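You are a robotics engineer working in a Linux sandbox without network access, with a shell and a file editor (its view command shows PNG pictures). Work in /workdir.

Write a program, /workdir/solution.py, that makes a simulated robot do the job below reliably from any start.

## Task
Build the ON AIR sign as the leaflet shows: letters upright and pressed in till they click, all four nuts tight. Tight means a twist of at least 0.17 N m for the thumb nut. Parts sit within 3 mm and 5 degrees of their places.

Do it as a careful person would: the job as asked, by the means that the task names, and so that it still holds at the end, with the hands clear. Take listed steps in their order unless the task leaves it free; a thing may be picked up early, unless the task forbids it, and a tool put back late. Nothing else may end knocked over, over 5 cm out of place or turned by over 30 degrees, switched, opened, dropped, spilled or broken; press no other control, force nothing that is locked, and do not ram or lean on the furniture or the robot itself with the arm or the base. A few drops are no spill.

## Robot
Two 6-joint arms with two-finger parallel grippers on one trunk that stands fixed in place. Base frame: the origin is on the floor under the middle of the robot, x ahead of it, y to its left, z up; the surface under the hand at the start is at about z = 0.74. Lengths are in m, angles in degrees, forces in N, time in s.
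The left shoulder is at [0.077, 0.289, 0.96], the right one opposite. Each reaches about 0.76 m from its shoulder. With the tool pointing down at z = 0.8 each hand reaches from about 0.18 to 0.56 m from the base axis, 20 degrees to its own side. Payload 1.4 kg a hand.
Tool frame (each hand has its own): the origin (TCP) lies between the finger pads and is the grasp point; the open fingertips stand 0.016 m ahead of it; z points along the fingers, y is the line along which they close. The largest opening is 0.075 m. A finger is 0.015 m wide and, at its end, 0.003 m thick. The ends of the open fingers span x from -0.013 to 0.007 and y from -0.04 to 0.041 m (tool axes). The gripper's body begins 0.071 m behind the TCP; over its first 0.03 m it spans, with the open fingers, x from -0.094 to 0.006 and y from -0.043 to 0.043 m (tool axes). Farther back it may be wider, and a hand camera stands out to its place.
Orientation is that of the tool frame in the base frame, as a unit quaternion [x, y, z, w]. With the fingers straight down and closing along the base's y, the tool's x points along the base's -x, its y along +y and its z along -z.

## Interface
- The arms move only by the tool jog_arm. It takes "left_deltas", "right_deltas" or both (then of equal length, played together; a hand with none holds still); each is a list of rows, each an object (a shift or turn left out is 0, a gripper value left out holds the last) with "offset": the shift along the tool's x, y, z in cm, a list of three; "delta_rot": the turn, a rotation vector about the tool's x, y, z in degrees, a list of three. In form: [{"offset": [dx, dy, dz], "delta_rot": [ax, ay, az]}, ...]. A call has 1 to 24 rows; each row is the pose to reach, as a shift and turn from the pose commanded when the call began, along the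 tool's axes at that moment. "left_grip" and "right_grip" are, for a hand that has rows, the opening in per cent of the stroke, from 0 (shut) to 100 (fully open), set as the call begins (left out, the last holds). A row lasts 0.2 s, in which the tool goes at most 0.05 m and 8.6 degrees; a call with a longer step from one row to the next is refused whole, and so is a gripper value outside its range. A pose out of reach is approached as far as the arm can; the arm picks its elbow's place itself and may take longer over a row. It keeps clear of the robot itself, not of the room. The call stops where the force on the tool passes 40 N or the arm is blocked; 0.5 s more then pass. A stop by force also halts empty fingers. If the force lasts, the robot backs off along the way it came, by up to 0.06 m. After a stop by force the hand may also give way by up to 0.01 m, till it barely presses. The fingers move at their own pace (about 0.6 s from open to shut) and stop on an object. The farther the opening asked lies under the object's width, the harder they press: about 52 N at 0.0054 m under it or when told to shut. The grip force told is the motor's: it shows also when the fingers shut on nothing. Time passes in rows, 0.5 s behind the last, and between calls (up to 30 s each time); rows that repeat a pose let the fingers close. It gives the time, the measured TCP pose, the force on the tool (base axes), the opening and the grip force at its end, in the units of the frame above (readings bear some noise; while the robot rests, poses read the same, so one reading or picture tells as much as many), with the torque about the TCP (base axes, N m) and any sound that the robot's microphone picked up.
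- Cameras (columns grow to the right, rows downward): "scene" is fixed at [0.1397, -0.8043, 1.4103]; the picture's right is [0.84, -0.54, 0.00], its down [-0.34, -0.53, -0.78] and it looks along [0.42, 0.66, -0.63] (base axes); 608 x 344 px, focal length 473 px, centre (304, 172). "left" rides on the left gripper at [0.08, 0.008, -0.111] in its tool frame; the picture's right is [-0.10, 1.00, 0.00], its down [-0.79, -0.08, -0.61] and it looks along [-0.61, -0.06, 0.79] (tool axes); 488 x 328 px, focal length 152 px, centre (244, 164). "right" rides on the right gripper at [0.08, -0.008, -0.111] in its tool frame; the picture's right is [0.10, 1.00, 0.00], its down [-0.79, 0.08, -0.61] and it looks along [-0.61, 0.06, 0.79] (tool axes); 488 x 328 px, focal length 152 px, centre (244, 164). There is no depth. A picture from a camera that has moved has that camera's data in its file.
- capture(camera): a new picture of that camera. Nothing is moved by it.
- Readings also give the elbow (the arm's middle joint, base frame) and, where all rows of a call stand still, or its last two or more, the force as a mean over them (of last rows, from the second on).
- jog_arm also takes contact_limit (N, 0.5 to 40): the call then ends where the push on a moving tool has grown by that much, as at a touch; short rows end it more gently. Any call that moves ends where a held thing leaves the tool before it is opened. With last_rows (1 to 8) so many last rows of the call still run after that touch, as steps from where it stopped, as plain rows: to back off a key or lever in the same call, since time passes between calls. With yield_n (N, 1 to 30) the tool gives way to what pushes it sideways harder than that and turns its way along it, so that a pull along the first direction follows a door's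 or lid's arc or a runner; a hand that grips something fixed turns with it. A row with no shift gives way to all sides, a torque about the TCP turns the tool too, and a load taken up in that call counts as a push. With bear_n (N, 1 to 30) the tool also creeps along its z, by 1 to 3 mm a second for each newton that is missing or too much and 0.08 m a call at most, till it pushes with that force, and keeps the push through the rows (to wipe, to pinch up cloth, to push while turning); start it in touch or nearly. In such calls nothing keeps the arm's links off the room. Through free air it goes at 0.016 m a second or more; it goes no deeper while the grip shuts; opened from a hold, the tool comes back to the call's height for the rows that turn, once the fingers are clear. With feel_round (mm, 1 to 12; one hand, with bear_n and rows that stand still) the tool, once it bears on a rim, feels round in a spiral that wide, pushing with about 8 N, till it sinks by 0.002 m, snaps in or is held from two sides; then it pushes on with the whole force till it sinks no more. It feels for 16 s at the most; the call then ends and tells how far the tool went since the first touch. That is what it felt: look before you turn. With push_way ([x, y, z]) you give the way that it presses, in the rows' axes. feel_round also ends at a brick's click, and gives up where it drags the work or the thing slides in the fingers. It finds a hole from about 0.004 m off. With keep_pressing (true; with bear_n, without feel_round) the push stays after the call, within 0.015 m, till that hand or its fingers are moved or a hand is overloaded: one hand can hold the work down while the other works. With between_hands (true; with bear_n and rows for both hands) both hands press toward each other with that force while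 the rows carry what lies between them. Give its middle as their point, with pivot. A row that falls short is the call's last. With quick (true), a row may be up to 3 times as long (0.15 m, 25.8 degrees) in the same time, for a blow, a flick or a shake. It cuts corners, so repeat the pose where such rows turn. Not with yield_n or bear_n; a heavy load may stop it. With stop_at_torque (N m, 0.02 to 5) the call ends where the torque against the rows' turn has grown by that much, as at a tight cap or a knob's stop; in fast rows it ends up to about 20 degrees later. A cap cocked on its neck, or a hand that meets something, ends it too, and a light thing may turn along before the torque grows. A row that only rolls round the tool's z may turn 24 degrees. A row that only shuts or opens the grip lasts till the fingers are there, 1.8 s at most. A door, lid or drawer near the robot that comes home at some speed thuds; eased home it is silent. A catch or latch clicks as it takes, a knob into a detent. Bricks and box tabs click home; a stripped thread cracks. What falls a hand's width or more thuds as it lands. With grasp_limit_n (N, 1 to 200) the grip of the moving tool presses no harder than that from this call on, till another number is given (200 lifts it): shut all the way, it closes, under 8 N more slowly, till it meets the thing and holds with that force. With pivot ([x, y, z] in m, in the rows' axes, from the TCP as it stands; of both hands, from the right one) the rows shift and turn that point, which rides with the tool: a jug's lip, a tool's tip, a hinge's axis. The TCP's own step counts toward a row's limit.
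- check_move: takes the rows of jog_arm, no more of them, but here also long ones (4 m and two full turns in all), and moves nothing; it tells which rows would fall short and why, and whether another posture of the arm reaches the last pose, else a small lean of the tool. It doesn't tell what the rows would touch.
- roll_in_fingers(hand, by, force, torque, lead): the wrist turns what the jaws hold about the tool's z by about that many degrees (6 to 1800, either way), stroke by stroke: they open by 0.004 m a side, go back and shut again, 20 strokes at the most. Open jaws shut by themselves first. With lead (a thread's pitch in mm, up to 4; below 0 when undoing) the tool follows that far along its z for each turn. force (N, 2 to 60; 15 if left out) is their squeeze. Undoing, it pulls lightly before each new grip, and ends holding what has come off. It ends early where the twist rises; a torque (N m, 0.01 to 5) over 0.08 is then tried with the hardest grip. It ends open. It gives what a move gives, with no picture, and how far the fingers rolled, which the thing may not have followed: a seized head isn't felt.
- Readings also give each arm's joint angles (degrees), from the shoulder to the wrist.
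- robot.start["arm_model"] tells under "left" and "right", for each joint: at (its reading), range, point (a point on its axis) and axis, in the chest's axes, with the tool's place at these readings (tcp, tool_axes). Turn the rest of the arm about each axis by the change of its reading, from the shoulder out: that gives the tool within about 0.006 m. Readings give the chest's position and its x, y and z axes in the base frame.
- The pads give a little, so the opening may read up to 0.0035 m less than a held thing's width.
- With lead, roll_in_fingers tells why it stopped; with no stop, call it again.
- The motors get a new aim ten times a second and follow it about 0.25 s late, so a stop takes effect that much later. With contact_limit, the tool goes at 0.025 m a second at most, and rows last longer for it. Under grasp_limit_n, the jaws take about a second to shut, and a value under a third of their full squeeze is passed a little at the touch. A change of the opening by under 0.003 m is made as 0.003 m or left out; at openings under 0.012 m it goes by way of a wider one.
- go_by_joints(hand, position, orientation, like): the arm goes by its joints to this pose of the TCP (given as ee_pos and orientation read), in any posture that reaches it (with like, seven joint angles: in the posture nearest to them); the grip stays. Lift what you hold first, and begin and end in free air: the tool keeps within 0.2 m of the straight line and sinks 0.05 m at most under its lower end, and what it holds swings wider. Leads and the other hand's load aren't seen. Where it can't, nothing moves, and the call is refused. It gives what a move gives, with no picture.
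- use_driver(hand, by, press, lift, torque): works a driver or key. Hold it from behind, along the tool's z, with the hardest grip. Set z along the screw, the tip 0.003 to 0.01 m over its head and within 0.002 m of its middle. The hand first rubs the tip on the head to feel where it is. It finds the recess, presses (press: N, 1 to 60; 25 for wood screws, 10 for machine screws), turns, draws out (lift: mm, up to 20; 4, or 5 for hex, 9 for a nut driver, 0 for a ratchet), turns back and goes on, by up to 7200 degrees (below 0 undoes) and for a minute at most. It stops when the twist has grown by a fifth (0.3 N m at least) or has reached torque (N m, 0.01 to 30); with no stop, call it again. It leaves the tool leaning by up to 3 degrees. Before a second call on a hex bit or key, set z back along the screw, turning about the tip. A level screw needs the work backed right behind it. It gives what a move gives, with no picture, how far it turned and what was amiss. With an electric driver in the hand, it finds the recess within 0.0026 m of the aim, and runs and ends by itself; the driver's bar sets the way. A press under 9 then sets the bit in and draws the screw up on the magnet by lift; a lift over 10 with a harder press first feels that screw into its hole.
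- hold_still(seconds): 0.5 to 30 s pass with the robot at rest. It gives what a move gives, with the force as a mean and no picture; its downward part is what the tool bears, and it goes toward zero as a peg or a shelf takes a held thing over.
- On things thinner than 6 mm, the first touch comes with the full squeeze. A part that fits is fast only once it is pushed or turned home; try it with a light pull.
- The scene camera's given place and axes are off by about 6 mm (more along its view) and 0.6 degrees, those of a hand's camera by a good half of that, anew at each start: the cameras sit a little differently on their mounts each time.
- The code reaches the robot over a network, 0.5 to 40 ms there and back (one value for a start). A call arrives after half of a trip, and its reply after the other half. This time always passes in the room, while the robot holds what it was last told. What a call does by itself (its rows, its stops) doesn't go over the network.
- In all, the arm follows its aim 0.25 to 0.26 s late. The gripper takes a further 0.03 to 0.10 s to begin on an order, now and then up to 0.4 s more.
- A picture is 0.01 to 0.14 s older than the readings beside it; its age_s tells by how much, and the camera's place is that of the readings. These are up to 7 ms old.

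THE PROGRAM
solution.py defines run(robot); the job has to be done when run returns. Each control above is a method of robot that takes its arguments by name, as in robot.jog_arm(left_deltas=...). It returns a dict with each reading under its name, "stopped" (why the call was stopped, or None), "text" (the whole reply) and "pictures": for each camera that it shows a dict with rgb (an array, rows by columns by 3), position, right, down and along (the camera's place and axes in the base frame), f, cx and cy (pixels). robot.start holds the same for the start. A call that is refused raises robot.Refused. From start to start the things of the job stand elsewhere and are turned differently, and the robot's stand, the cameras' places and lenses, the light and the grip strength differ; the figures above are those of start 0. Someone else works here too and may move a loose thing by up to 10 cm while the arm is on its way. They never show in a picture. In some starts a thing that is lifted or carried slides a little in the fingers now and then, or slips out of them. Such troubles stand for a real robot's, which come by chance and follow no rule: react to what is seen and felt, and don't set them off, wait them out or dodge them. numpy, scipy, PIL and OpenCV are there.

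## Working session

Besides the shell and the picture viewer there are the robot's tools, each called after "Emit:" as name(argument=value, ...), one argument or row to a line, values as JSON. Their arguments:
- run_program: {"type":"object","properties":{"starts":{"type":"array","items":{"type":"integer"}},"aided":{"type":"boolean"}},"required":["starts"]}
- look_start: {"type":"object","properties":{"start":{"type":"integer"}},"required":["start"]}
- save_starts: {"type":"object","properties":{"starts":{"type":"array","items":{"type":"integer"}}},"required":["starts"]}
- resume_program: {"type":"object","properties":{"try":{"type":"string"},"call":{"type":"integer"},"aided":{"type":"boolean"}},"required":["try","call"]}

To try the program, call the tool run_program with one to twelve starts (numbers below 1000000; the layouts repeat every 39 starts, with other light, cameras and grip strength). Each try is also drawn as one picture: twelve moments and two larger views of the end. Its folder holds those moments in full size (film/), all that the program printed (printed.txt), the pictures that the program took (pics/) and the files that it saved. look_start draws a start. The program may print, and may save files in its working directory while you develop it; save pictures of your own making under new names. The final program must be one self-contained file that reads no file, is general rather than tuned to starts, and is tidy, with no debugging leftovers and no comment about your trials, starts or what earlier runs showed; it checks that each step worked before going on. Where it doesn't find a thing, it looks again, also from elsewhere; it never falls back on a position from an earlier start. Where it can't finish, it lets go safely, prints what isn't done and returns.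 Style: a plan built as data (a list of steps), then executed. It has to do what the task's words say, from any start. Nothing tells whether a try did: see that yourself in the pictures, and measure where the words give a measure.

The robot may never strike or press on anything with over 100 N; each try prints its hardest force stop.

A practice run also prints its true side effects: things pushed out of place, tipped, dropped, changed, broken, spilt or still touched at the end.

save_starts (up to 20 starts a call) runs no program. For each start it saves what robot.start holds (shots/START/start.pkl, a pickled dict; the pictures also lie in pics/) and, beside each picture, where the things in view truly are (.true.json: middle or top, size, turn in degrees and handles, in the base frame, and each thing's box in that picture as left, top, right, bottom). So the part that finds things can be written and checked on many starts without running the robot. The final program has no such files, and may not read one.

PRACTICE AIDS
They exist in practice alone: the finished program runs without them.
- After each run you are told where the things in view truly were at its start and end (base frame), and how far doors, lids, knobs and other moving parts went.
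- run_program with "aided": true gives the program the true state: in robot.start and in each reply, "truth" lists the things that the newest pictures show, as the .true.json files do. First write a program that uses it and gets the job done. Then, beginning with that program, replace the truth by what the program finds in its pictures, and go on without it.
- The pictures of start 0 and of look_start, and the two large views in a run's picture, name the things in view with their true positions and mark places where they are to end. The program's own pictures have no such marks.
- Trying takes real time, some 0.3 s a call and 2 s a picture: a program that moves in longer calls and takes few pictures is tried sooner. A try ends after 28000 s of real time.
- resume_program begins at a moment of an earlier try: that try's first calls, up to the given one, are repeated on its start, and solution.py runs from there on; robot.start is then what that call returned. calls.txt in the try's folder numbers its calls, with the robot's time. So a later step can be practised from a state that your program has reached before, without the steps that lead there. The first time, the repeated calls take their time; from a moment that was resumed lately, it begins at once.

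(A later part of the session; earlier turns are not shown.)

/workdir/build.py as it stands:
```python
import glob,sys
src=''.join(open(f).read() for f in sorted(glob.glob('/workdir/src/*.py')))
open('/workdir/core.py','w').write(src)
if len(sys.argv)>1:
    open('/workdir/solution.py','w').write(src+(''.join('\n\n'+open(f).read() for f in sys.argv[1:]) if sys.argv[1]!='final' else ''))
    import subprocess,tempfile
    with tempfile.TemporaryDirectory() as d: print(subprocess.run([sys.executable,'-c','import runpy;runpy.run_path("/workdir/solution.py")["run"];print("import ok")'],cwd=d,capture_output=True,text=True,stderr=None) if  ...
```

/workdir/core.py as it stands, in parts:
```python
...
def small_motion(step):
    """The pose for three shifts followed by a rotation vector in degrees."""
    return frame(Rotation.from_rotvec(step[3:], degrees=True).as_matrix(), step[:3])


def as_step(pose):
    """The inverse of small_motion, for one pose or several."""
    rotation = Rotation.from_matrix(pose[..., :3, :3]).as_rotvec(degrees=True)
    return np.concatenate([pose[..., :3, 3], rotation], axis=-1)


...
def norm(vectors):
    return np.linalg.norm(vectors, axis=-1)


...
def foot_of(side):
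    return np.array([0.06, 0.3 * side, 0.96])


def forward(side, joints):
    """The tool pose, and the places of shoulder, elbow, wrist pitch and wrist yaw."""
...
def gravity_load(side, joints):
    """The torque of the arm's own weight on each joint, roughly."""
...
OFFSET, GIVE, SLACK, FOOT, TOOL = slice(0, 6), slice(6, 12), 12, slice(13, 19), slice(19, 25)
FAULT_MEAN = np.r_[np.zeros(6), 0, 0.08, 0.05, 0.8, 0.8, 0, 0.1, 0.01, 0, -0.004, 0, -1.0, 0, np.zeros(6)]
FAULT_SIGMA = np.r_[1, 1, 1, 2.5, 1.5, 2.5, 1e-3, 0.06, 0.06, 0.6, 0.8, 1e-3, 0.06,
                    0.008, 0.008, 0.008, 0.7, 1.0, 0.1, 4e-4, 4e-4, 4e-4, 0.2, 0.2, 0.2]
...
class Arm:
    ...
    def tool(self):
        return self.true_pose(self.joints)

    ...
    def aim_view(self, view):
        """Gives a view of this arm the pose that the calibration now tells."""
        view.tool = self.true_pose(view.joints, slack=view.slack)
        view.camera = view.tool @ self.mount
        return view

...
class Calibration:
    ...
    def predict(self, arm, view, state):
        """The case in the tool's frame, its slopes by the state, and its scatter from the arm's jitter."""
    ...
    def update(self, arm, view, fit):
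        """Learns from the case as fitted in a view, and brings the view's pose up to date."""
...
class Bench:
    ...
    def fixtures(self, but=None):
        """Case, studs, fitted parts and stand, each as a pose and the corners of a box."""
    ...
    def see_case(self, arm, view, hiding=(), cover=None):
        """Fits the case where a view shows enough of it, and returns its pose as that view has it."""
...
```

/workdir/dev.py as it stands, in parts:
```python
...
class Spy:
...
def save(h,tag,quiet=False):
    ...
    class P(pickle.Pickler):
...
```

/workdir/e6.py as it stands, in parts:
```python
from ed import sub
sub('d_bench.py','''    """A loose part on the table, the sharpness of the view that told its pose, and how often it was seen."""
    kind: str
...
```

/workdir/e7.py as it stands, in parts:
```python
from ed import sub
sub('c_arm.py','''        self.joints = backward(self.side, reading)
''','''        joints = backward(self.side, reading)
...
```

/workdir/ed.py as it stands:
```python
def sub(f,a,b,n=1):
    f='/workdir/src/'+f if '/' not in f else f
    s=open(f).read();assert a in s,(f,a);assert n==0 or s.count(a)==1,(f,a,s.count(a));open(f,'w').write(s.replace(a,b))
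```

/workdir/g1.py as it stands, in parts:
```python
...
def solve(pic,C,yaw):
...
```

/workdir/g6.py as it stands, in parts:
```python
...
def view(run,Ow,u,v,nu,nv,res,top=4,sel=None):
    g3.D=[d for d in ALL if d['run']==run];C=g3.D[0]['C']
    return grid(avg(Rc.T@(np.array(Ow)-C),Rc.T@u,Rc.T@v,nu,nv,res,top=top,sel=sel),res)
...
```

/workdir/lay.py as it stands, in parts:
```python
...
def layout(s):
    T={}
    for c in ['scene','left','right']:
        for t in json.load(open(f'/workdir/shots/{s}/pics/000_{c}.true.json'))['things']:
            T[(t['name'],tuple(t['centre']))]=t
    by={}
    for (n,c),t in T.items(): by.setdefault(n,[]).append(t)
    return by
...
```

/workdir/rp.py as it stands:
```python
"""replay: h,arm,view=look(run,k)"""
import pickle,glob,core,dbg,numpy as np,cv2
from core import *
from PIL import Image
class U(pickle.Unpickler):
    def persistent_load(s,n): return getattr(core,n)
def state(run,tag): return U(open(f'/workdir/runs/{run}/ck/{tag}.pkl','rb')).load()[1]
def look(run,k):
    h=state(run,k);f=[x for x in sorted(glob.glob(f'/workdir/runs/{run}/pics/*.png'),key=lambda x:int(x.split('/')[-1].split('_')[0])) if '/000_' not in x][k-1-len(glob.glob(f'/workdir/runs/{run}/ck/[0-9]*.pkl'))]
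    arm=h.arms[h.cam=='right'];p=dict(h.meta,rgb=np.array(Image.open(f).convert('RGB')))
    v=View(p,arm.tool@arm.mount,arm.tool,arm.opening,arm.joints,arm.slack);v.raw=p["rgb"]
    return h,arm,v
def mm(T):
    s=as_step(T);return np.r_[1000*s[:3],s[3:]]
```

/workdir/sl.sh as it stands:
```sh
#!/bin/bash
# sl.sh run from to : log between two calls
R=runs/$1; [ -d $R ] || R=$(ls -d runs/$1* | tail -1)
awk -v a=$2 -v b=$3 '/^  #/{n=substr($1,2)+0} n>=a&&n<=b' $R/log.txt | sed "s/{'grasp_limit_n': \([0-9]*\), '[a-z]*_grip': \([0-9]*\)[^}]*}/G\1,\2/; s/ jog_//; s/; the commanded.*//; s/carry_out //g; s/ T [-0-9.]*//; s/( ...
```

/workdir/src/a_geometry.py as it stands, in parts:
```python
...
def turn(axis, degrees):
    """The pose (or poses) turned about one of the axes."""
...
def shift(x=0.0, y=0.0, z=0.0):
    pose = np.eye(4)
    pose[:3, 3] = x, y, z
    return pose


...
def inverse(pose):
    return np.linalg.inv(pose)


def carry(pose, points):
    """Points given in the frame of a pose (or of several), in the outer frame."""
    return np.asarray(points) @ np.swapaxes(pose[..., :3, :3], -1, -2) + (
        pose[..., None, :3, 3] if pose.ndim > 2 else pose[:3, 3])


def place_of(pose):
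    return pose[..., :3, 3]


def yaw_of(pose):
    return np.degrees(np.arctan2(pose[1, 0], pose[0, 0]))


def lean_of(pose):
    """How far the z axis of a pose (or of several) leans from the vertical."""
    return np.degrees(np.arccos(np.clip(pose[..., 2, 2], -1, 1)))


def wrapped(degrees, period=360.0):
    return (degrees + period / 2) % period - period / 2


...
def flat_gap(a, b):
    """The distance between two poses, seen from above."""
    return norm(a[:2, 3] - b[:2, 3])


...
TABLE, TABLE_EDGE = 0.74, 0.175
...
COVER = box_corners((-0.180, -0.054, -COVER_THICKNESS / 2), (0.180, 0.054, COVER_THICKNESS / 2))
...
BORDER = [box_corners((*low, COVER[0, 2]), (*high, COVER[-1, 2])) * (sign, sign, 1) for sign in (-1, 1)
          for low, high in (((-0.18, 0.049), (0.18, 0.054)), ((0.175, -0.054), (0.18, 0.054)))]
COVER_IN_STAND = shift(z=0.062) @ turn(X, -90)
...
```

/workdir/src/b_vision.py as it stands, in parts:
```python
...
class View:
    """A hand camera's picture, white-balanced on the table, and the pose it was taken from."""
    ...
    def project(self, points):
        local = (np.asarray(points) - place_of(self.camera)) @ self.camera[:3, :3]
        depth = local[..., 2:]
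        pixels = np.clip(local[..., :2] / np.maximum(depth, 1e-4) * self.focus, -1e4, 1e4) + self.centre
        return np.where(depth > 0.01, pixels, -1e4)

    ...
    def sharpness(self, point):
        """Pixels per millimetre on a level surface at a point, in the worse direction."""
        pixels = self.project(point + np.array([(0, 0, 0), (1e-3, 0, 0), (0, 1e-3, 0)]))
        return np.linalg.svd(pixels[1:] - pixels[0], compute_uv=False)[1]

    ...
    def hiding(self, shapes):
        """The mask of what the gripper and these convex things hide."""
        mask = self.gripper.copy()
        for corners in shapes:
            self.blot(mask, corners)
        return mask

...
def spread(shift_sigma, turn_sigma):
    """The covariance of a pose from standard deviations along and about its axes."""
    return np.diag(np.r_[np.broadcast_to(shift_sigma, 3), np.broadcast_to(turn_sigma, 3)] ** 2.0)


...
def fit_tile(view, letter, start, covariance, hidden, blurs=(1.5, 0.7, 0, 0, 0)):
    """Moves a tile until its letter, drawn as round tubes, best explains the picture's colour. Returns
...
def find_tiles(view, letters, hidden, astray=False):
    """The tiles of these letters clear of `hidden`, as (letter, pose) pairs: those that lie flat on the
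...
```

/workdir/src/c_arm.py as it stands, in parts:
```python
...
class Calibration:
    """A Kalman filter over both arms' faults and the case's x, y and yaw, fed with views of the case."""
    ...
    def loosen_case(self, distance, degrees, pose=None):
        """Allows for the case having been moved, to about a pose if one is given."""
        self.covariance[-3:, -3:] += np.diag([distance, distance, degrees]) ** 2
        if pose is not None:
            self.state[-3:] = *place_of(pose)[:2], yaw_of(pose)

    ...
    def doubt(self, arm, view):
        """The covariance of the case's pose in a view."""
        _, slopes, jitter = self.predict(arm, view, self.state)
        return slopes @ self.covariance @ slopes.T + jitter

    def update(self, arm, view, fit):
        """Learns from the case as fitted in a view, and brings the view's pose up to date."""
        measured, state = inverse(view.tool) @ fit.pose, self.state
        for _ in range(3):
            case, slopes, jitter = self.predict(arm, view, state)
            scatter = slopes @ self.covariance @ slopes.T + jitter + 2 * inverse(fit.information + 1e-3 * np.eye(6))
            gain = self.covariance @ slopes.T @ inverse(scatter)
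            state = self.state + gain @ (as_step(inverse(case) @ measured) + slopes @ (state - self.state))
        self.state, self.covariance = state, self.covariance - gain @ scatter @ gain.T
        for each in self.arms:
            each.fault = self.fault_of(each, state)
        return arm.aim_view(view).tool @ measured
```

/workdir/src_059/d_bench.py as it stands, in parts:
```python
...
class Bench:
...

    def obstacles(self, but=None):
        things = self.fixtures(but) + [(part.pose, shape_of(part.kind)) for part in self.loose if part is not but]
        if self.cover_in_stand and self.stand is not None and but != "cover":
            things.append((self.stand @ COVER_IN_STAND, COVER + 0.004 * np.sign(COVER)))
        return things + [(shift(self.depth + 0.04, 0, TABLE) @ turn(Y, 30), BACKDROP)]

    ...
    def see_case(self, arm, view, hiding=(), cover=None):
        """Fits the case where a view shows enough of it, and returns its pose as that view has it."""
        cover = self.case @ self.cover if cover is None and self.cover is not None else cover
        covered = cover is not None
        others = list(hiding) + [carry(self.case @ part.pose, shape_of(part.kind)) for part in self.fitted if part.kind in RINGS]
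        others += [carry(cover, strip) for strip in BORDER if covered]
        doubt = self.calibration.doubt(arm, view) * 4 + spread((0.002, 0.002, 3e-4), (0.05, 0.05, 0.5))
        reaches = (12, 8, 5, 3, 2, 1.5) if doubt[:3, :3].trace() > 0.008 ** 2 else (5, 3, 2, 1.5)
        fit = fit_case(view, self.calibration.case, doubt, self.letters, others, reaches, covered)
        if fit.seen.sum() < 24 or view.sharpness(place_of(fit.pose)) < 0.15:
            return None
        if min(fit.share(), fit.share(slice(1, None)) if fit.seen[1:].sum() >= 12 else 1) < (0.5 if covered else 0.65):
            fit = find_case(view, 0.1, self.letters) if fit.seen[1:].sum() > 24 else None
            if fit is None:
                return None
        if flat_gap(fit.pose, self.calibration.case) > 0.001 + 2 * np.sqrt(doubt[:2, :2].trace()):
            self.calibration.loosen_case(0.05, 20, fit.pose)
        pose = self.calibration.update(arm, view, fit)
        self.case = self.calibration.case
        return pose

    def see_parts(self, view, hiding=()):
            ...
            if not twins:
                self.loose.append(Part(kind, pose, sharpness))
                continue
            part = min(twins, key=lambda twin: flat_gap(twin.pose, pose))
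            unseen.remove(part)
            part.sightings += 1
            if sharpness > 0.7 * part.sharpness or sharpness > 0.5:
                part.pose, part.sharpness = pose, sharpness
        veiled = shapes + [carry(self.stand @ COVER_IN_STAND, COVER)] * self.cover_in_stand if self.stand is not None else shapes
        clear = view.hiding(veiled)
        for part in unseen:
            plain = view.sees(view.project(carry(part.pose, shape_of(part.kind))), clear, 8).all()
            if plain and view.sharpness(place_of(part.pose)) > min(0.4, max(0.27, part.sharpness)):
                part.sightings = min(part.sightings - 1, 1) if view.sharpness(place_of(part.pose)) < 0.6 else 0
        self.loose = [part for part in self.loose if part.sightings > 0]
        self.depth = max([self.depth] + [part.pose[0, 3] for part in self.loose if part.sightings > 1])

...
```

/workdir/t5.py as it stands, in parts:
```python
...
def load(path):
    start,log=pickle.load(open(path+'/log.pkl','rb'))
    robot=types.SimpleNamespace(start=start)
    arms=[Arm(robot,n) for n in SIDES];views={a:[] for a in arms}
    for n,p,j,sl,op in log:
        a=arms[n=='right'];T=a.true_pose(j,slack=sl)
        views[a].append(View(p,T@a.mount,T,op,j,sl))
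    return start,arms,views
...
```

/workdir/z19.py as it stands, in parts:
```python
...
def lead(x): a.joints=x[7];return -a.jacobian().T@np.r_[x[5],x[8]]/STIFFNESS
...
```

View /workdir/v/a.png

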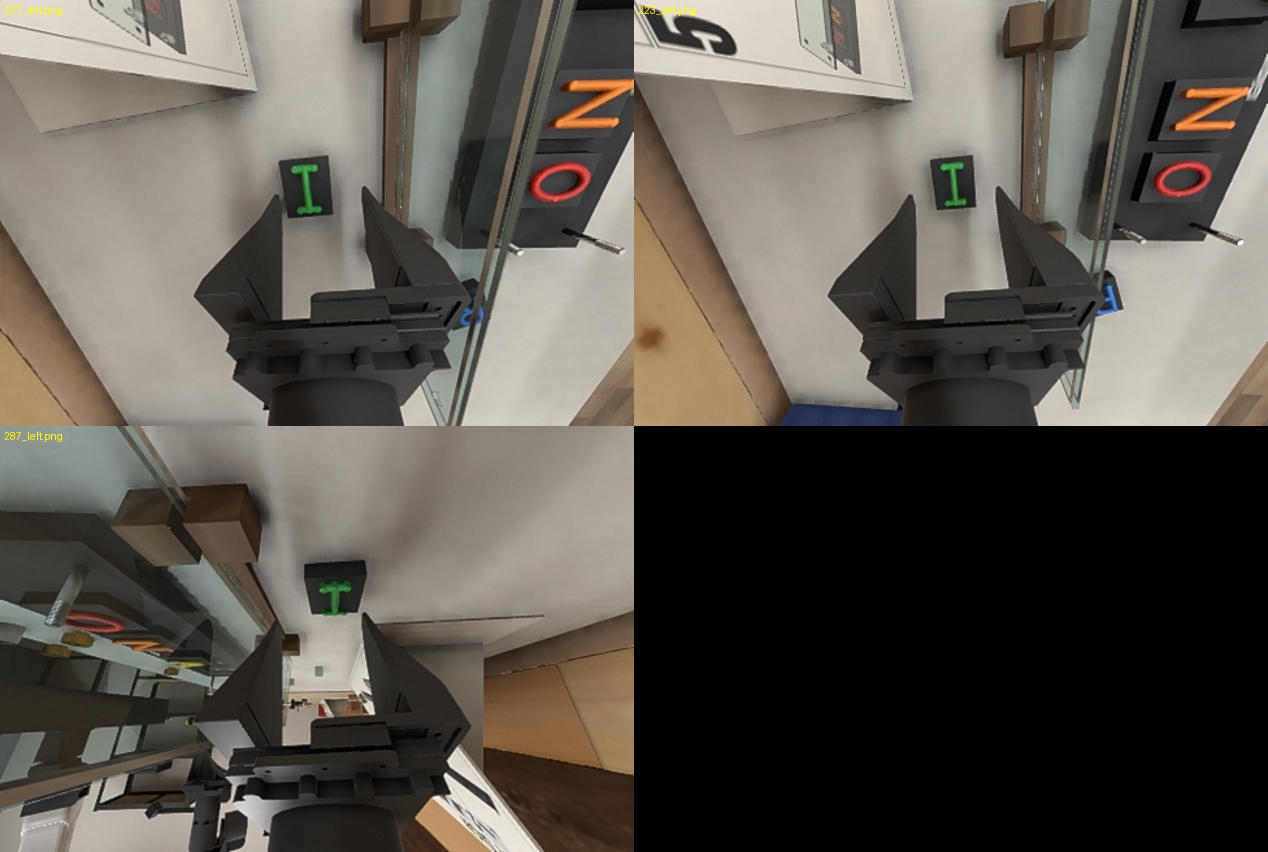

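```bash
cd /workdir; cat > z38.py <<'EOF'
from rp import *
np.set_printoptions(precision=3,suppress=True,linewidth=200)
h,arm,v=look('059_start8',65);b=h.bench
p=[p for p in b.loose if p.kind=='I'][0];print(place_of(p.pose),yaw_of(p.pose),v.sharpness(place_of(p.pose)),v.project(carry(p.pose,(0,0,.017))),place_of(v.camera),arm.joints)
shapes=[carry(*t) for t in b.fixtures()];clear=v.hiding(shapes)
print(find_tiles(v,['I'],clear),find_tiles(v,['I'],v.gripper))
for cov in (spread((0.004, 0.004, 0.001), (0.3, 0.3, 8)),spread(.004,2)):
  T=fit_tile(v,'I',p.pose,cov,clear,(3,2,1.2,.6,0,0));print(T if T is None else mm(inverse(p.pose)@T))
print([ (t['centre'],t['yaw']) for t in h.truth if 'green' in t['name']])
im=v.raw.copy();im[clear>0,0]=200;Image.fromarray(im).resize((976,656)).save('v/a.png')
EOF
python3 z38.py 2>&1 | tail
```

```text
[0.586 0.054 0.74 ] 7.570902085209158 0.6971747247373381 [239.374 113.348] [0.576 0.182 0.856] [ 21.829  66.975  40.604  48.159  60.401 -56.877]
[] []
None
None
[([0.583, 0.043, 0.75], 6.0)]
```

```bash
cd /workdir; cat > z39.py <<'EOF'
from rp import *
from lay import layout
import sys
np.set_printoptions(precision=1,suppress=True,linewidth=200)
run=sys.argv[1];L=layout(int(run.split('start')[1])%39);c=L['sign case'][0]
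for k in map(int,sys.argv[3:]):
    h,arm,v=look(run,k);b=h.bench
    C=shift(*c['centre'][:2],TABLE)@turn(Z,c['yaw']);C=C@turn(Z,180*(abs(wrapped(yaw_of(C)-yaw_of(b.case)))>90));W=C@inverse(b.case)
    f=find_tiles(v,[sys.argv[2]],v.gripper,True)
    print(k,arm.name,'off',1000*(place_of(b.case)-place_of(C)),'%.1f'%wrapped(yaw_of(b.case)-yaw_of(C)),'q',arm.joints,'seen',[(1000*place_of(W@p),round(lean_of(p),1)) for _,p in f],'known',[1000*place_of(W@p.pose)[:2] for p in b.loose if p.kind==sys.argv[2]],'true',[t['centre'][:2] for t in h.truth if t['name'].startswith(dict(zip('ONAIR',['red','orange','yellow','green','blue']))[sys.argv[2]])])
print(arm.fault[:13])
EOF
python3 z39.py 059_start8 I 3 4 39 40 43 44 50 55 56 65 2>&1 | tail -12 | sed 's/array//g'; ./sl.sh 059_start8 304 345 150 | grep -v "LOOK $" | tail -42
```

```text
Traceback (most recent call last):
  File "/workdir/z39.py", line 8, in <module>
    C=shift(*c['centre'][:2],TABLE)@turn(Z,c['yaw']);C=C@turn(Z,180*(abs(wrapped(yaw_of(C)-yaw_of(b.case)))>90));W=C@inverse(b.case)
                                                                                           ~~~~~~^^^^^^^^
  File "/workdir/core.py", line 72, in yaw_of
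    return np.degrees(np.arctan2(pose[1, 0], pose[0, 0]))
                                 ~~~~^^^^^^
TypeError: 'NoneType' object is not subscriptable
RECOVERED [('R', [419, 191], 27), ('sleeve', [228, -36], 20), ('nut', [278, -56], 6), ('sleeve', [416, -289], 20), ('nut', [269, -256], 13), ('nut', [
RELAY_WAY ('I', array([0.58, 0.05]), 15.2, 'left', 33, 0.042, array([ 0.3 , -0.16])) 
 #308 541.9 l n=17 [583.3 36.9 809.5] F [-4.83, 1.35, 0.02] w 0.0601 
SETBACK the I is not where it was < fit_letter fetch g pick find
CHECKPOINT r309 309
 #310 544.7 l n=6 [586.4 37.2 868.6] F [-5.0, 0.7, -0.5] w 0.0601 
 #311 548.6 l n=17 [288.8 417.6 925.6] F [1.45, 0.67, 0.45] w 0.0601 
 #312 550.4 l n=6 [328.7 389.2 922.8] F [-0.66, -0.49, -0.12] w 0.0601 
(pic 92) LOOK case [ 0.45 -0.65 0.07 -0.15] 
 #314 553.0 l n=10 [443.9 453.7 921.4] F [-1.99, -0.82, -0.78] w 0.0601 
 #316 555.5 l n=9 [615.3 288.5 933.8] F [-3.07, -0.25, -0.64] w 0.0601 
 #318 557.9 l n=9 [550.2 38.6 937.5] F [-3.17, 0.88, -1.54] w 0.0601 
(pic 95) LOOK case [1.16 1.32 0.7 0.09] 
 #320 560.1 l n=8 [378.3 113.1 920.8] F [1.72, -1.16, 0.71] w 0.0601 
(pic 96) LOOK case [ 5.79 2.92 -11.67 0.72] 
 #322 563.4 l n=11 [343.9 33. 930.1] F [0.5, -0.12, -0.71] w 0.0601 
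(pic 97) LOOK case [-0.32 -0.28 0.96 0.12] 
 #324 567.3 l n=14 [286.3 421. 928.3] F [1.44, 0.84, 0.1] w 0.0601 
 #325 568.6 r n=4 [ 241.4 -400.3 928.2] F [1.44, -1.17, 0.01] w 0.0 
(pic 98) LOOK case [-0.92 -0.4 -0.31 0.26] 
 #327 570.9 r n=8 [ 425.6 -412.7 912.1] F [-1.97, 0.58, -0.49] w 0.0 
(pic 99) LOOK case [-0.59 0.18 -0.69 0.15] 
 #329 573.7 r n=11 [ 604.5 -358.1 916.1] F [-4.4, 0.56, -0.99] w 0.0 
(pic 100) LOOK case [-0.04 2.38 0.07 0.21] 
 #331 576.4 r n=10 [ 509.5 -117.1 924. ] F [2.85, 1.72, 0.45] w 0.0 
(pic 101) LOOK case [ 0.65 -0.41 0.2 -0.02] 
 #333 579.5 r n=12 [ 380.7 -134.2 918.9] F [0.96, 0.65, 0.08] w 0.0 
(pic 102) LOOK case [-0.16 0.17 -0.32 -0.03] 
 #335 583.0 r n=14 [380. -83.8 927.8] F [0.01, -0.38, 0.1] w 0.0 
(pic 103) LOOK case [-0.18 0.04 -0.29 -0.15] 
 #337 586.2 r n=13 [ 270.6 -429.2 927.9] F [1.43, -0.63, 0.32] w 0.0 
SEE_STRAYS [] 
RECOVERED [('R', [419, 191], 4), ('sleeve', [228, -36], 23), ('nut', [280, -57], 10), ('sleeve', [417, -287], 25), ('nut', [271, -254], 15), ('nut', [
RELAY_WAY ('I', array([0.59, 0.06]), 9.6, 'left', -17, 0.042, array([0.26, 0.08])) 
 #338 602.9 l n=19 [587.4 36.3 809.9] F [1.4, -1.1, 0.0] w 0.0601 
 #340 605.4 l n=3 [587.2 34.3 793.2] F [4.7, -1.4, -1.4] w 0.0601 
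 #341 607.3 l n=7 [589.2 33.9 785.2] F [-2.47, 0.95, 0.09] w 0.0601 
 #342 608.5 l n=3 [586.3 35.5 789.6] F [3.5, -0.3, -0.6] w 0.0601 
 #343 610.2 l n=6 [587. 34.2 780.7] F [-2.88, 0.7, 0.64] w 0.0601 
ALIGHT (True, array([1.48, 2.77])) 
 #344 612.4 l n=8 [586.9 32.8 770.2] F [-4.29, 1.42, 1.04] w 0.0601 
 #345 614.3 l n=7 [590.6 32.5 769.8] F [-4.16, 1.04, 2.16] w 0.0601 
```

```bash
cd /workdir; python3 z39.py 059_start8 I 39 40 43 44 50 55 56 65 94 95 104 2>&1 | tail -12 | sed 's/array//g; s/np.float64//g'; grep -n "stopped\|force stop" runs/059_start8/log.txt | cut -c1-420
```

```text
39 left off [-1.1  2.5  0. ] -0.1 q [ 17.9  70.8  38.5  58.4  72.6 113.4] seen [(([600.6,  39.8, 746.9]), (4.1))] known [([591.1,  43.1])] true [[0.593, 0.043]]
40 left off [2.  8.8 0. ] 1.0 q [ 17.7  68.9  36.2  59.6  73.  112.9] seen [(([602.6,  43.9, 749.3]), (3.7))] known [([598.5,  42. ])] true [[0.593, 0.043]]
43 left off [ 7.2 11.1  0. ] 0.9 q [ 3.6 37.6 70.4 36.8 89.2  1.1] seen [(([566.7,  59.9, 753.4]), (3.6))] known [([596.2,  44. ])] true [[0.583, 0.043]]
44 left off [ 7.2 11.1  0. ] 0.9 q [20.1 43.  55.8 58.1 86.8 -6.2] seen [(([570.9,  51.6, 753.2]), (4.6))] known [([596.2,  44. ])] true [[0.583, 0.043]]
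50 right off [3.8 8.6 0. ] 0.9 q [ 23.6  47.7  50.1  68.4  85.7 -18.8] seen [(([576.8,  34.8, 748.4]), (4.1))] known [([599.7,  46.4])] true [[0.583, 0.043]]
55 left off [3.  6.6 0. ] 0.6 q [-0.2 37.9 71.9 29.7 91.4  3.6] seen [] known [([599.9,  49.5]), ([585.5,  43.4])] true [[0.583, 0.043]]
56 left off [3.  6.6 0. ] 0.6 q [ 19.6  32.2  74.5  47.   82.8 -16. ] seen [(([574.9,  51.7, 752.5]), (3.7))] known [([599.9,  49.5]), ([585.5,  43.4])] true [[0.583, 0.043]]
65 left off [2.9 8.2 0. ] 0.9 q [ 21.8  67.   40.6  48.2  60.4 -56.9] seen [(([602.9,  28.5, 758.3]), (3.4))] known [([584.6,  42.5])] true [[0.583, 0.043]]
94 left off [2.5 8.8 0. ] 1.0 q [ 1.2 38.8 69.2 32.6 90.6  2.6] seen [(([574.5,  62.3, 754.8]), (2.7))] known [] true [[0.583, 0.043]]
95 left off [2.5 8.8 0. ] 1.0 q [ 27.   51.7  42.   57.   83.6 -11. ] seen [(([582.4,  46.2, 752.4]), (6.7))] known [] true [[0.583, 0.043]]
104 left off [ 2.9 10.1  0. ] 1.3 q [ 18.3  67.7  44.8  54.1  73.6 115.4] seen [(([585. ,  38.9, 746.5]), (2.9))] known [([586.2,  41. ])] true [[0.583, 0.043]]
[-1.4  1.6 -0.3  5.5  0.7 -0.2 -0.   0.  -0.   0.8 -0.7 -0.  -0.1]
272:  #193 313.7 jog_ l n=6  [590.8  40.2 769.9] F [5.0, 0.1, 1.5] w 0.0601 T 0.05 stopped in row 5 (left hand): the force on the tool passed its limit at 40 N (the readings are from after the stop); the commanded pose is now the measured one
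273:SETBACK the arm was stopped on its way down < g touch g alight go
```

```bash
cd /workdir; cat > z40.py <<'EOF'
"""collect case measurements"""
from rp import *
import sys,os
for run in sys.argv[1:]:
    D=[];n=len(glob.glob(f'runs/{run}/ck/[0-9]*.pkl'));h1=state(run,'s1')
    for k in range(1,n+1):
        try: h,arm,v=look(run,k)
        except Exception as e: continue
        i=h.arms.index(arm)
        if h.step==0:
            a=h1.arms[i];a.joints,a.slack,a.opening,a.lead=arm.joints,arm.slack,arm.opening,arm.lead
            h,arm=state(run,'s1'),a;h.arms[i].__dict__.update(a.__dict__);arm=h.arms[i];v=View(dict(look(run,k)[0].meta,rgb=v.raw),arm.tool@arm.mount,arm.tool,arm.opening,arm.joints,arm.slack)
        if h.step>=10 or arm.load and arm.load.kind=='cover': continue
        def upd(a,view,fit): D.append(dict(k=k,i=i,q=view.joints,slack=view.slack,lead=arm.lead,M=inverse(view.tool)@fit.pose,info=fit.information,step=h.step,load=bool(arm.load),F=arm.force));return fit.pose
        h.bench.calibration.update=upd
        h.bench.see_case(arm,v,h.hiding(arm,v))
    pickle.dump((D,h1.bench.calibration.state),open(f'cal_{run}.pkl','wb'));print(run,len(D),flush=True)
EOF
(python3 z40.py 059_start{8,5,7,2} 2>&1 | tail -4) & python3 z40.py 059_start{9,11,15,14} 054_start21 2>&1 | tail -5; wait
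```

```text
059_start9 61
059_start11 59
059_start15 81
059_start14 25
054_start21 79
059_start8 113
059_start5 116
059_start7 86
059_start2 71
```

```bash
cd /workdir; cat > z41.py <<'EOF'
"""batch fits of arm models; cross-validated residuals"""
from core import *
import pickle,glob,sys
from scipy.optimize import least_squares
np.set_printoptions(precision=2,suppress=True,linewidth=220)
def sm(s): return small_motion(s)
def tp(side,q,slack,lead,p,M):
    f=p[:25];G=gravity_load(side,q);b=q+f[OFFSET]+f[GIVE]*G;b[:,0]-=f[SLACK]*slack;e=p[25:]
    if 'b' in M: b[:,3:5]+=e[0:2]*np.tanh(G[:,3:5]/0.08)
    if 'l' in M: b[:,1:]-=e[2:7]*np.sign(lead[:,1:])
    if 'g' in M: b+=e[7:13]*(q-[10,45,70,60,90,0])/100
    if 'c' in M:
        T=forward(side,q)[0];arm=T[:,:3,:3]@np.array([.06,0,0]);tq=np.cross(arm,[0,0,-8.8]);hd=turn(Z,-side*q[:,0]);ac=hd[:,:3,1]
        ya=(hd@turn(Y,q[:,1]+q[:,2]+q[:,3]-180))[:,:3,0]
        b[:,3]+=e[13]*(tq*ac).sum(1);b[:,4]+=e[14]*side*(tq*ya).sum(1);b[:,5]+=e[15]*side*-(tq*T[:,:3,2]).sum(1)
    if 's' in M: b[:,3:6]+=e[16:19]*np.sin(np.radians(q[:,3:6]))+e[19:22]*np.cos(np.radians(q[:,3:6]))
    foot=shift(*foot_of(side));return foot@sm(f[FOOT])@inverse(foot)@forward(side,b)[0]@sm(f[TOOL])
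ES=np.r_[1,1,.3,.3,.5,.5,.5,np.full(6,1.),1,1,1,np.full(6,1.)]
def fit(D,st,M,use=None,loose=1):
    N=25+len(ES);mean=np.r_[FAULT_MEAN,0*ES];sig=np.r_[FAULT_SIGMA*np.r_[np.ones(19),np.full(6,loose)],ES];A=[]
    for i in (0,1):
        d=[x for x in D if x['i']==i];A.append({k:np.array([x[k] for x in d]) for k in d[0]})
        A[i]['W']=[]
        for x in d:
            c=x['M'];lever=as_step(inverse(c)@np.array([sm(s) for s in 1e-4*np.eye(6)])@c).T/1e-4
            A[i]['W'].append(np.linalg.cholesky(inverse(lever@spread(3e-4,.07)@lever.T+2*inverse(x['info']+1e-3*np.eye(6)))).T)
        A[i]['W']=np.array(A[i]['W'])
    def errs(x):
        C=shift(st[-3]+x[-3]/100,st[-2]+x[-2]/100,TABLE)@turn(Z,st[-1]+x[-1]);o=[]
        for i,side in enumerate((1,-1)):
            a=A[i];T=tp(side,a['q'],a['slack'],a['lead'],mean+sig*x[i*N:(i+1)*N],M);o.append(np.einsum('nij,nj->ni',a['W'],as_step(inverse(C)@T@a['M'])))
        return o
    def res(x):
        e=np.vstack(errs(x));n=norm(e)[:,None];return np.r_[(e*np.sqrt(np.log1p(n**2/30)*30/(n**2+1e-9))).ravel(),x[:-3]]
    x0=np.r_[np.concatenate([np.r_[(st[25*i:25*i+25]-FAULT_MEAN)/sig[:25],0*ES] for i in (0,1)]),0,0,0]
    r=least_squares(res,x0,max_nfev=15);H=r.jac.T@r.jac
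    ev=r.cost+.5*np.linalg.slogdet(H)[1]
    return ev,[mean+sig*r.x[i*N:(i+1)*N] for i in (0,1)],errs(r.x),A
if __name__=='__main__':
  for f in sorted(glob.glob('cal_*.pkl')):
    D,st=pickle.load(open(f,'rb'));o=[]
    for M,loose in (('',1),('',5),('b',1),('l',1),('g',1),('c',1),('s',1),('blgcs',1)):
        ev,p,e,A=fit(D,st,M,None,loose);o.append('%s%d %.0f (%.1f)'%(M,loose,ev,np.median(norm(np.vstack(e)))))
    print(f,len(D),' | '.join(o),flush=True)
EOF
timeout 560 python3 z41.py 2>&1 | tail -12
```

```text
cal_054_start21.pkl 79 1 367 (2.2) | 5 378 (2.2) | b1 361 (2.0) | l1 362 (1.9) | g1 381 (2.1) | c1 370 (2.1) | s1 376 (2.1) | blgcs1 385 (1.7)
cal_059_start11.pkl 59 1 272 (1.8) | 5 283 (1.8) | b1 281 (1.8) | l1 282 (1.7) | g1 285 (1.8) | c1 278 (1.7) | s1 282 (1.9) | blgcs1 319 (1.6)
cal_059_start14.pkl 25 1 208 (2.8) | 5 213 (2.3) | b1 214 (2.8) | l1 206 (2.2) | g1 209 (2.0) | c1 209 (2.4) | s1 209 (1.8) | blgcs1 225 (1.9)
cal_059_start15.pkl 81 1 369 (2.0) | 5 379 (2.0) | b1 371 (1.9) | l1 381 (1.8) | g1 380 (1.8) | c1 373 (2.0) | s1 375 (1.8) | blgcs1 402 (1.7)
cal_059_start2.pkl 71 1 361 (2.1) | 5 367 (2.1) | b1 363 (2.0) | l1 373 (2.0) | g1 368 (2.0) | c1 369 (2.1) | s1 367 (2.1) | blgcs1 400 (1.8)
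cal_059_start5.pkl 116 1 450 (2.1) | 5 462 (2.1) | b1 450 (2.0) | l1 443 (1.9) | g1 454 (2.0) | c1 454 (2.1) | s1 458 (2.0) | blgcs1 471 (1.8)
cal_059_start7.pkl 86 1 390 (2.3) | 5 401 (2.3) | b1 392 (2.2) | l1 380 (2.1) | g1 391 (2.2) | c1 390 (2.3) | s1 398 (2.3) | blgcs1 400 (1.9)
cal_059_start8.pkl 113 1 738 (2.8) | 5 745 (2.7) | b1 731 (2.6) | l1 729 (2.6) | g1 739 (2.7) | c1 725 (2.7) | s1 743 (2.6) | blgcs1 714 (2.3)
cal_059_start9.pkl 61 1 267 (2.0) | 5 277 (1.9) | b1 274 (1.9) | l1 284 (1.9) | g1 280 (2.1) | c1 270 (2.0) | s1 277 (2.0) | blgcs1 316 (1.9)
```

```bash
cd /workdir; cat > z42.py <<'EOF'
from z41 import *
from rp import state
run=sys.argv[1];D,st=pickle.load(open(f'cal_{run}.pkl','rb'))
ev,p,e,A=fit(D,st,'')
for i in (0,1):
    print(p[i][:13],1000*p[i][13:16],p[i][16:19]);print(' '.join('%d:%.0f'%(k,n) for k,n in zip(A[i]['k'],norm(e[i]))))
for k in map(int,sys.argv[2:]):
    h=state(run,k);print(k,h.cam,1000*place_of(h.bench.case)[:2],'%.2f'%yaw_of(h.bench.case),h.arms[0].fault[:13],[(t['centre'][:2],t['yaw']) for t in h.truth if t['name']=='sign case'])
EOF
python3 z42.py 059_start8 19 22 26 30 34 38 39 40 41 42 47 66 100 130 2>&1 | tail -20
```

```text
[-0.67  0.36 -0.05  5.73  0.71  0.23  0.    0.05  0.05  0.86  2.08 -0.   -0.04] [17.64  2.16 -2.49] [ 0.06 -0.89  0.01]
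1:3 4:3 5:4 6:5 7:3 8:6 9:8 19:7 21:2 22:2 23:4 27:3 28:4 39:17 40:19 41:3 44:2 45:1 46:5 53:2 56:4 57:1 58:2 66:15 69:4 70:2 71:1 79:3 81:6 82:3 83:2 84:4 92:3 95:5 96:46 97:1 112:2 120:1 121:4 122:4 123:3 124:3 125:2 126:1 128:2 129:3 130:2 131:5
[ 0.58  0.9   0.41 -0.21 -0.99  3.77 -0.    0.02 -0.06  1.12  2.01  0.    0.03] [ 2.36 -2.16  0.57] [-0.11 -1.62  0.01]
10:3 13:4 14:4 15:4 16:3 17:4 18:5 29:3 30:3 31:3 32:4 33:2 34:3 35:1 36:1 37:3 38:2 47:4 50:2 51:2 52:4 59:3 62:1 63:3 64:4 72:3 75:3 76:2 77:4 85:3 87:7 88:1 89:1 90:4 98:2 99:1 100:8 101:1 102:2 103:2 107:1 108:1 109:1 110:3 111:4 115:1 116:2 117:1 118:2 119:3 132:3 133:3 136:2 137:3 138:3 139:1 140:2 141:5 142:3 145:2 146:2 147:2 150:4 151:2 152:2
19 left [399.06 -76.72] -90.12 [ 0.21  0.41  0.36  5.37  0.46  0.09  0.    0.03  0.03  1.24  1.93  0.   -0.08] [([0.401, -0.079], -90.0)]
22 left [400.12 -76.71] -90.23 [ 0.19  0.94  0.18  4.95  0.71 -0.05  0.    0.    0.08  1.28  2.11  0.   -0.11] [([0.401, -0.079], -90.0)]
26 left [400.12 -76.43] -90.21 [ 0.12  0.84  0.    5.31  0.66 -0.09  0.    0.01  0.06  1.19  2.05  0.   -0.09] [([0.401, -0.079], -90.0)]
30 right [399.99 -76.26] -90.08 [ 0.04  0.91 -0.08  5.35  0.68 -0.05  0.    0.01  0.06  1.14  2.19  0.   -0.09] [([0.401, -0.079], -90.0)]
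34 right [399.92 -76.49] -90.05 [ 0.01  0.91 -0.08  5.35  0.68 -0.04  0.    0.01  0.06  1.14  2.19  0.   -0.09] [([0.401, -0.079], -90.0)]
38 right [399.93 -76.41] -90.05 [ 0.01  0.91 -0.08  5.35  0.68 -0.04  0.    0.01  0.06  1.14  2.19  0.   -0.09] [([0.401, -0.079], -90.0)]
39 left [399.94 -76.49] -90.07 [ 0.03  0.91 -0.08  5.35  0.68 -0.04  0.    0.01  0.06  1.14  2.19  0.   -0.09] [([0.401, -0.079], -90.0)]
40 left [402.97 -70.22] -88.96 [-1.19  1.96 -0.41  5.03  0.51 -0.29  0.   -0.03  0.05  1.22  0.31  0.   -0.12] [([0.401, -0.079], -90.0)]
41 left [409.98 -68.45] -89.02 [-1.2   1.89 -0.4   4.98  0.56 -0.3   0.   -0.03  0.06  1.21  0.42  0.   -0.12] [([0.401, -0.079], -90.0)]
42 left [408.24 -67.87] -89.10 [-1.39  1.72 -0.48  5.11  0.55 -0.23  0.   -0.02  0.05  1.07  0.01  0.   -0.13] [([0.401, -0.079], -90.0)]
47 right [405.21 -67.73] -88.73 [-1.41  2.05 -0.31  4.9   0.53 -0.29  0.   -0.03  0.03  0.93 -0.56  0.   -0.11] [([0.401, -0.079], -90.0)]
66 left [403.93 -70.85] -89.10 [-1.05  1.97 -0.35  5.17  0.59 -0.25  0.   -0.02  0.    0.75 -0.82  0.   -0.1 ] [([0.401, -0.079], -90.0)]
100 right [403.16 -69.29] -88.88 [-1.29  1.61 -0.27  5.46  0.67 -0.19 -0.   -0.   -0.04  0.78 -0.72 -0.   -0.1 ] [([0.401, -0.079], -90.0)]
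130 left [401.88 -72.33] -89.30 [-0.68  0.84 -0.3   5.61  0.72  0.01 -0.    0.05  0.06  0.71  0.71 -0.   -0.07] [([0.401, -0.079], -90.0)]
```

```bash
cd /workdir; cat > z43.py <<'EOF'
from rp import *
import types,sys,copy
np.set_printoptions(precision=1,suppress=True,linewidth=220)
def chi(cal,arm,v,M,info,loose=0):
    case,slopes,jit=cal.predict(arm,v,cal.state);P=cal.covariance.copy();P[-3:,-3:]+=loose*np.diag([.05,.05,20])**2
    S=slopes@P@slopes.T+jit+2*inverse(info+1e-3*np.eye(6));e=as_step(inverse(case)@M);return e@inverse(S)@e
for f in sorted(glob.glob('cal_*.pkl')):
    D,st=pickle.load(open(f,'rb'));h=state(f[4:-4],'s1');cal=h.bench.calibration;o=[];C=[]
    for d in D:
        if d['step']==0: continue
        arm=h.arms[d['i']];v=types.SimpleNamespace(joints=d['q'],slack=d['slack']);arm.aim_view(v)
        c=chi(cal,arm,v,d['M'],d['info']);C.append(c)
        if c>30: o.append('%d:%.0f/%.0f'%(d['k'],c,chi(cal,arm,v,d['M'],d['info'],1)))
        if c<60: cal.update(arm,v,types.SimpleNamespace(pose=v.tool@d['M'],information=d['info']))
    print(f,len(C),np.percentile(C,(25,50,75,90)),' '.join(o))
EOF
python3 z43.py 2>&1 | tail
```

```text
cal_054_start21.pkl 79 [ 2.1  4.4  8.9 16.4] 31:31/4 45:35/0 85:88/9 86:138/17
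cal_059_start11.pkl 59 [ 2.   3.8  8.5 17.3] 32:37/0
cal_059_start14.pkl 25 [ 3.4  8.6 14.5 27.3] 9:42/1 18:53/1
cal_059_start15.pkl 81 [ 2.9  6.3 11.1 21.3] 7:91/46 9:69/29 29:52/6
cal_059_start2.pkl 71 [ 2.6  5.3 10.8 22.9] 27:38/2 30:40/2 57:129/0 63:49/0
cal_059_start5.pkl 116 [ 2.   5.1 10.5 19.1] 28:31/1 30:34/4 41:51/0 69:35/2 156:39/0 181:39/11
cal_059_start7.pkl 86 [ 3.2  5.5 11.1 22. ] 9:40/2 40:62/1 41:50/1
cal_059_start8.pkl 113 [ 3.3  7.8 16.2 26.3] 9:55/4 19:44/1 39:178/1 40:243/3 66:185/6 87:69/0 96:1959/89 100:81/0 141:39/1
cal_059_start9.pkl 61 [ 2.5  5.   7.5 14.4] 18:32/0
```

```bash
cd /workdir; cat > e8.py <<'EOF'
from ed import sub
sub('c_arm.py','''    def update(self, arm, view, fit):
''','''    def surprise(self, arm, view, fit):
        """By how many standard deviations a fit is off: if the case has stayed put, and if it has slid."""
        error = as_step(inverse(self.case) @ fit.pose)
        scatter = self.doubt(arm, view) + 2 * inverse(fit.information + 1e-3 * np.eye(6))
        return [np.sqrt(error @ np.linalg.solve(scatter + slide, error)) for slide in (0, spread((0.1, 0.1, 0), (0, 0, 30)))]

    def update(self, arm, view, fit):
''')
sub('d_bench.py','''        if flat_gap(fit.pose, self.calibration.case) > 0.001 + 2 * np.sqrt(doubt[:2, :2].trace()):
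            self.calibration.loosen_case(0.05, 20, fit.pose)
''','''        stayed, slid = self.calibration.surprise(arm, view, fit)
        if stayed > 5.5:
            if slid > 7 or fit.agreed[1:].sum() < 20:
                return None
            self.calibration.loosen_case(0.05, 20, fit.pose)
''')
sub('d_bench.py','''        others += [carry(cover, strip) for strip in BORDER if covered]
''','''        others += [carry(cover, strip) for strip in BORDER if covered] + self.veils()
''')
sub('d_bench.py','''    def obstacles(self, but=None):
''','''    def veils(self):
        """The corners of the cover while it is in its stand."""
        return [carry(self.stand @ COVER_IN_STAND, COVER)] if self.cover_in_stand and self.stand is not None else []

    def obstacles(self, but=None):
''')
sub('d_bench.py','''        veiled = shapes + [carry(self.stand @ COVER_IN_STAND, COVER)] * self.cover_in_stand if self.stand is not None else shapes
        clear = view.hiding(veiled)
''','''        clear = view.hiding(shapes + self.veils())
''')
EOF
python3 e8.py; python3 build.py; cat > z44.py <<'EOF'
"""sequential replay of see_case with the present code"""
from rp import *
import sys
np.set_printoptions(precision=1,suppress=True,linewidth=220)
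for run in sys.argv[1:]:
    n=len(glob.glob(f'runs/{run}/ck/[0-9]*.pkl'));h1=state(run,'s1');cal=h1.bench.calibration;o=[];C=[];c0=cal.case
    sur=Calibration.surprise
    def spy(a,v,fit):
        r=sur(cal,a,v,fit);C.append(r[0])
        if r[0]>5.5: o.append('%d:%.0f/%.0f,%d+%d'%(k,*r,fit.agreed[0],fit.agreed[1:].sum()))
        return r
    cal.surprise=spy
    for k in range(19,n+1):
        h,arm,v=look(run,k)
        if h.step==0 or h.step>=10: continue
        a=h1.arms[h.arms.index(arm)];a.load=arm.load;a.aim_view(v);h.bench.calibration=cal;h.bench.case=cal.case
        h.bench.see_case(a,v,h.hiding(a,v))
    print(run,len(C),np.percentile(C,(25,50,75,90)),' '.join(o),'| moved',mm(inverse(c0)@cal.case)[[0,1,5]],'give',h1.arms[0].fault[9:11],h1.arms[1].fault[9:11],flush=True)
EOF
(python3 z44.py 059_start{8,5,7,2} 2>&1 | tail -4) & python3 z44.py 059_start{9,11,15,14} 054_start21 2>&1 | tail -5; wait
```

```text
059_start9 46 [1.6 2.1 2.7 3.7]  | moved [-3.3  0.1  0.4] give [0.5 1.5] [0.5 2.1]
059_start11 47 [1.3 1.8 2.8 4. ]  | moved [ 0.  -0.1 -0.1] give [0.5 1.3] [0.8 1.7]
059_start15 67 [1.4 2.4 3.3 4.4] 29:7/3,32+43 43:6/2,104+56 47:6/3,28+26 48:6/1,66+53 | moved [-6.9  1.2  0.9] give [0.3 2.2] [0.6 1.6]
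059_start14 8 [2.2 2.4 3.8 4.2]  | moved [0.1 1.3 0.1] give [ 0.  -0.5] [0.5 1.5]
054_start21 63 [1.7 2.2 3.3 4.5] 31:6/2,31+46 45:6/0,35+13 85:9/3,24+26 86:9/4,35+28 92:6/1,66+45 | moved [-2.3  0.7  0.2] give [0.3 1.1] [0.6 1.7]
059_start8 99 [1.9 2.7 3.9 5.4] 19:6/1,75+31 39:12/1,25+50 41:7/1,83+52 66:14/2,112+63 69:11/1,44+33 87:8/0,35+0 96:43/9,71+51 100:9/0,35+0 141:6/1,80+70 | moved [ 0.2  1.  -0.1] give [0.9 2.5] [1.  2.4]
059_start5 103 [1.5 2.1 2.9 4.4] 41:6/0,28+50 | moved [ 3.7 -2.2 -0.7] give [0.7 1.1] [1.  1.9]
059_start7 72 [1.7 2.3 3.2 4.2] 40:6/1,29+27 | moved [-2.3  0.9  0.1] give [0.5 1. ] [0.5 2.2]
059_start2 58 [1.3 2.1 3.6 4.7] 57:10/0,45+19 63:6/0,25+50 | moved [ 0.6 -0.8 -0.1] give [0.8 3.3] [1.1 2.4]
```

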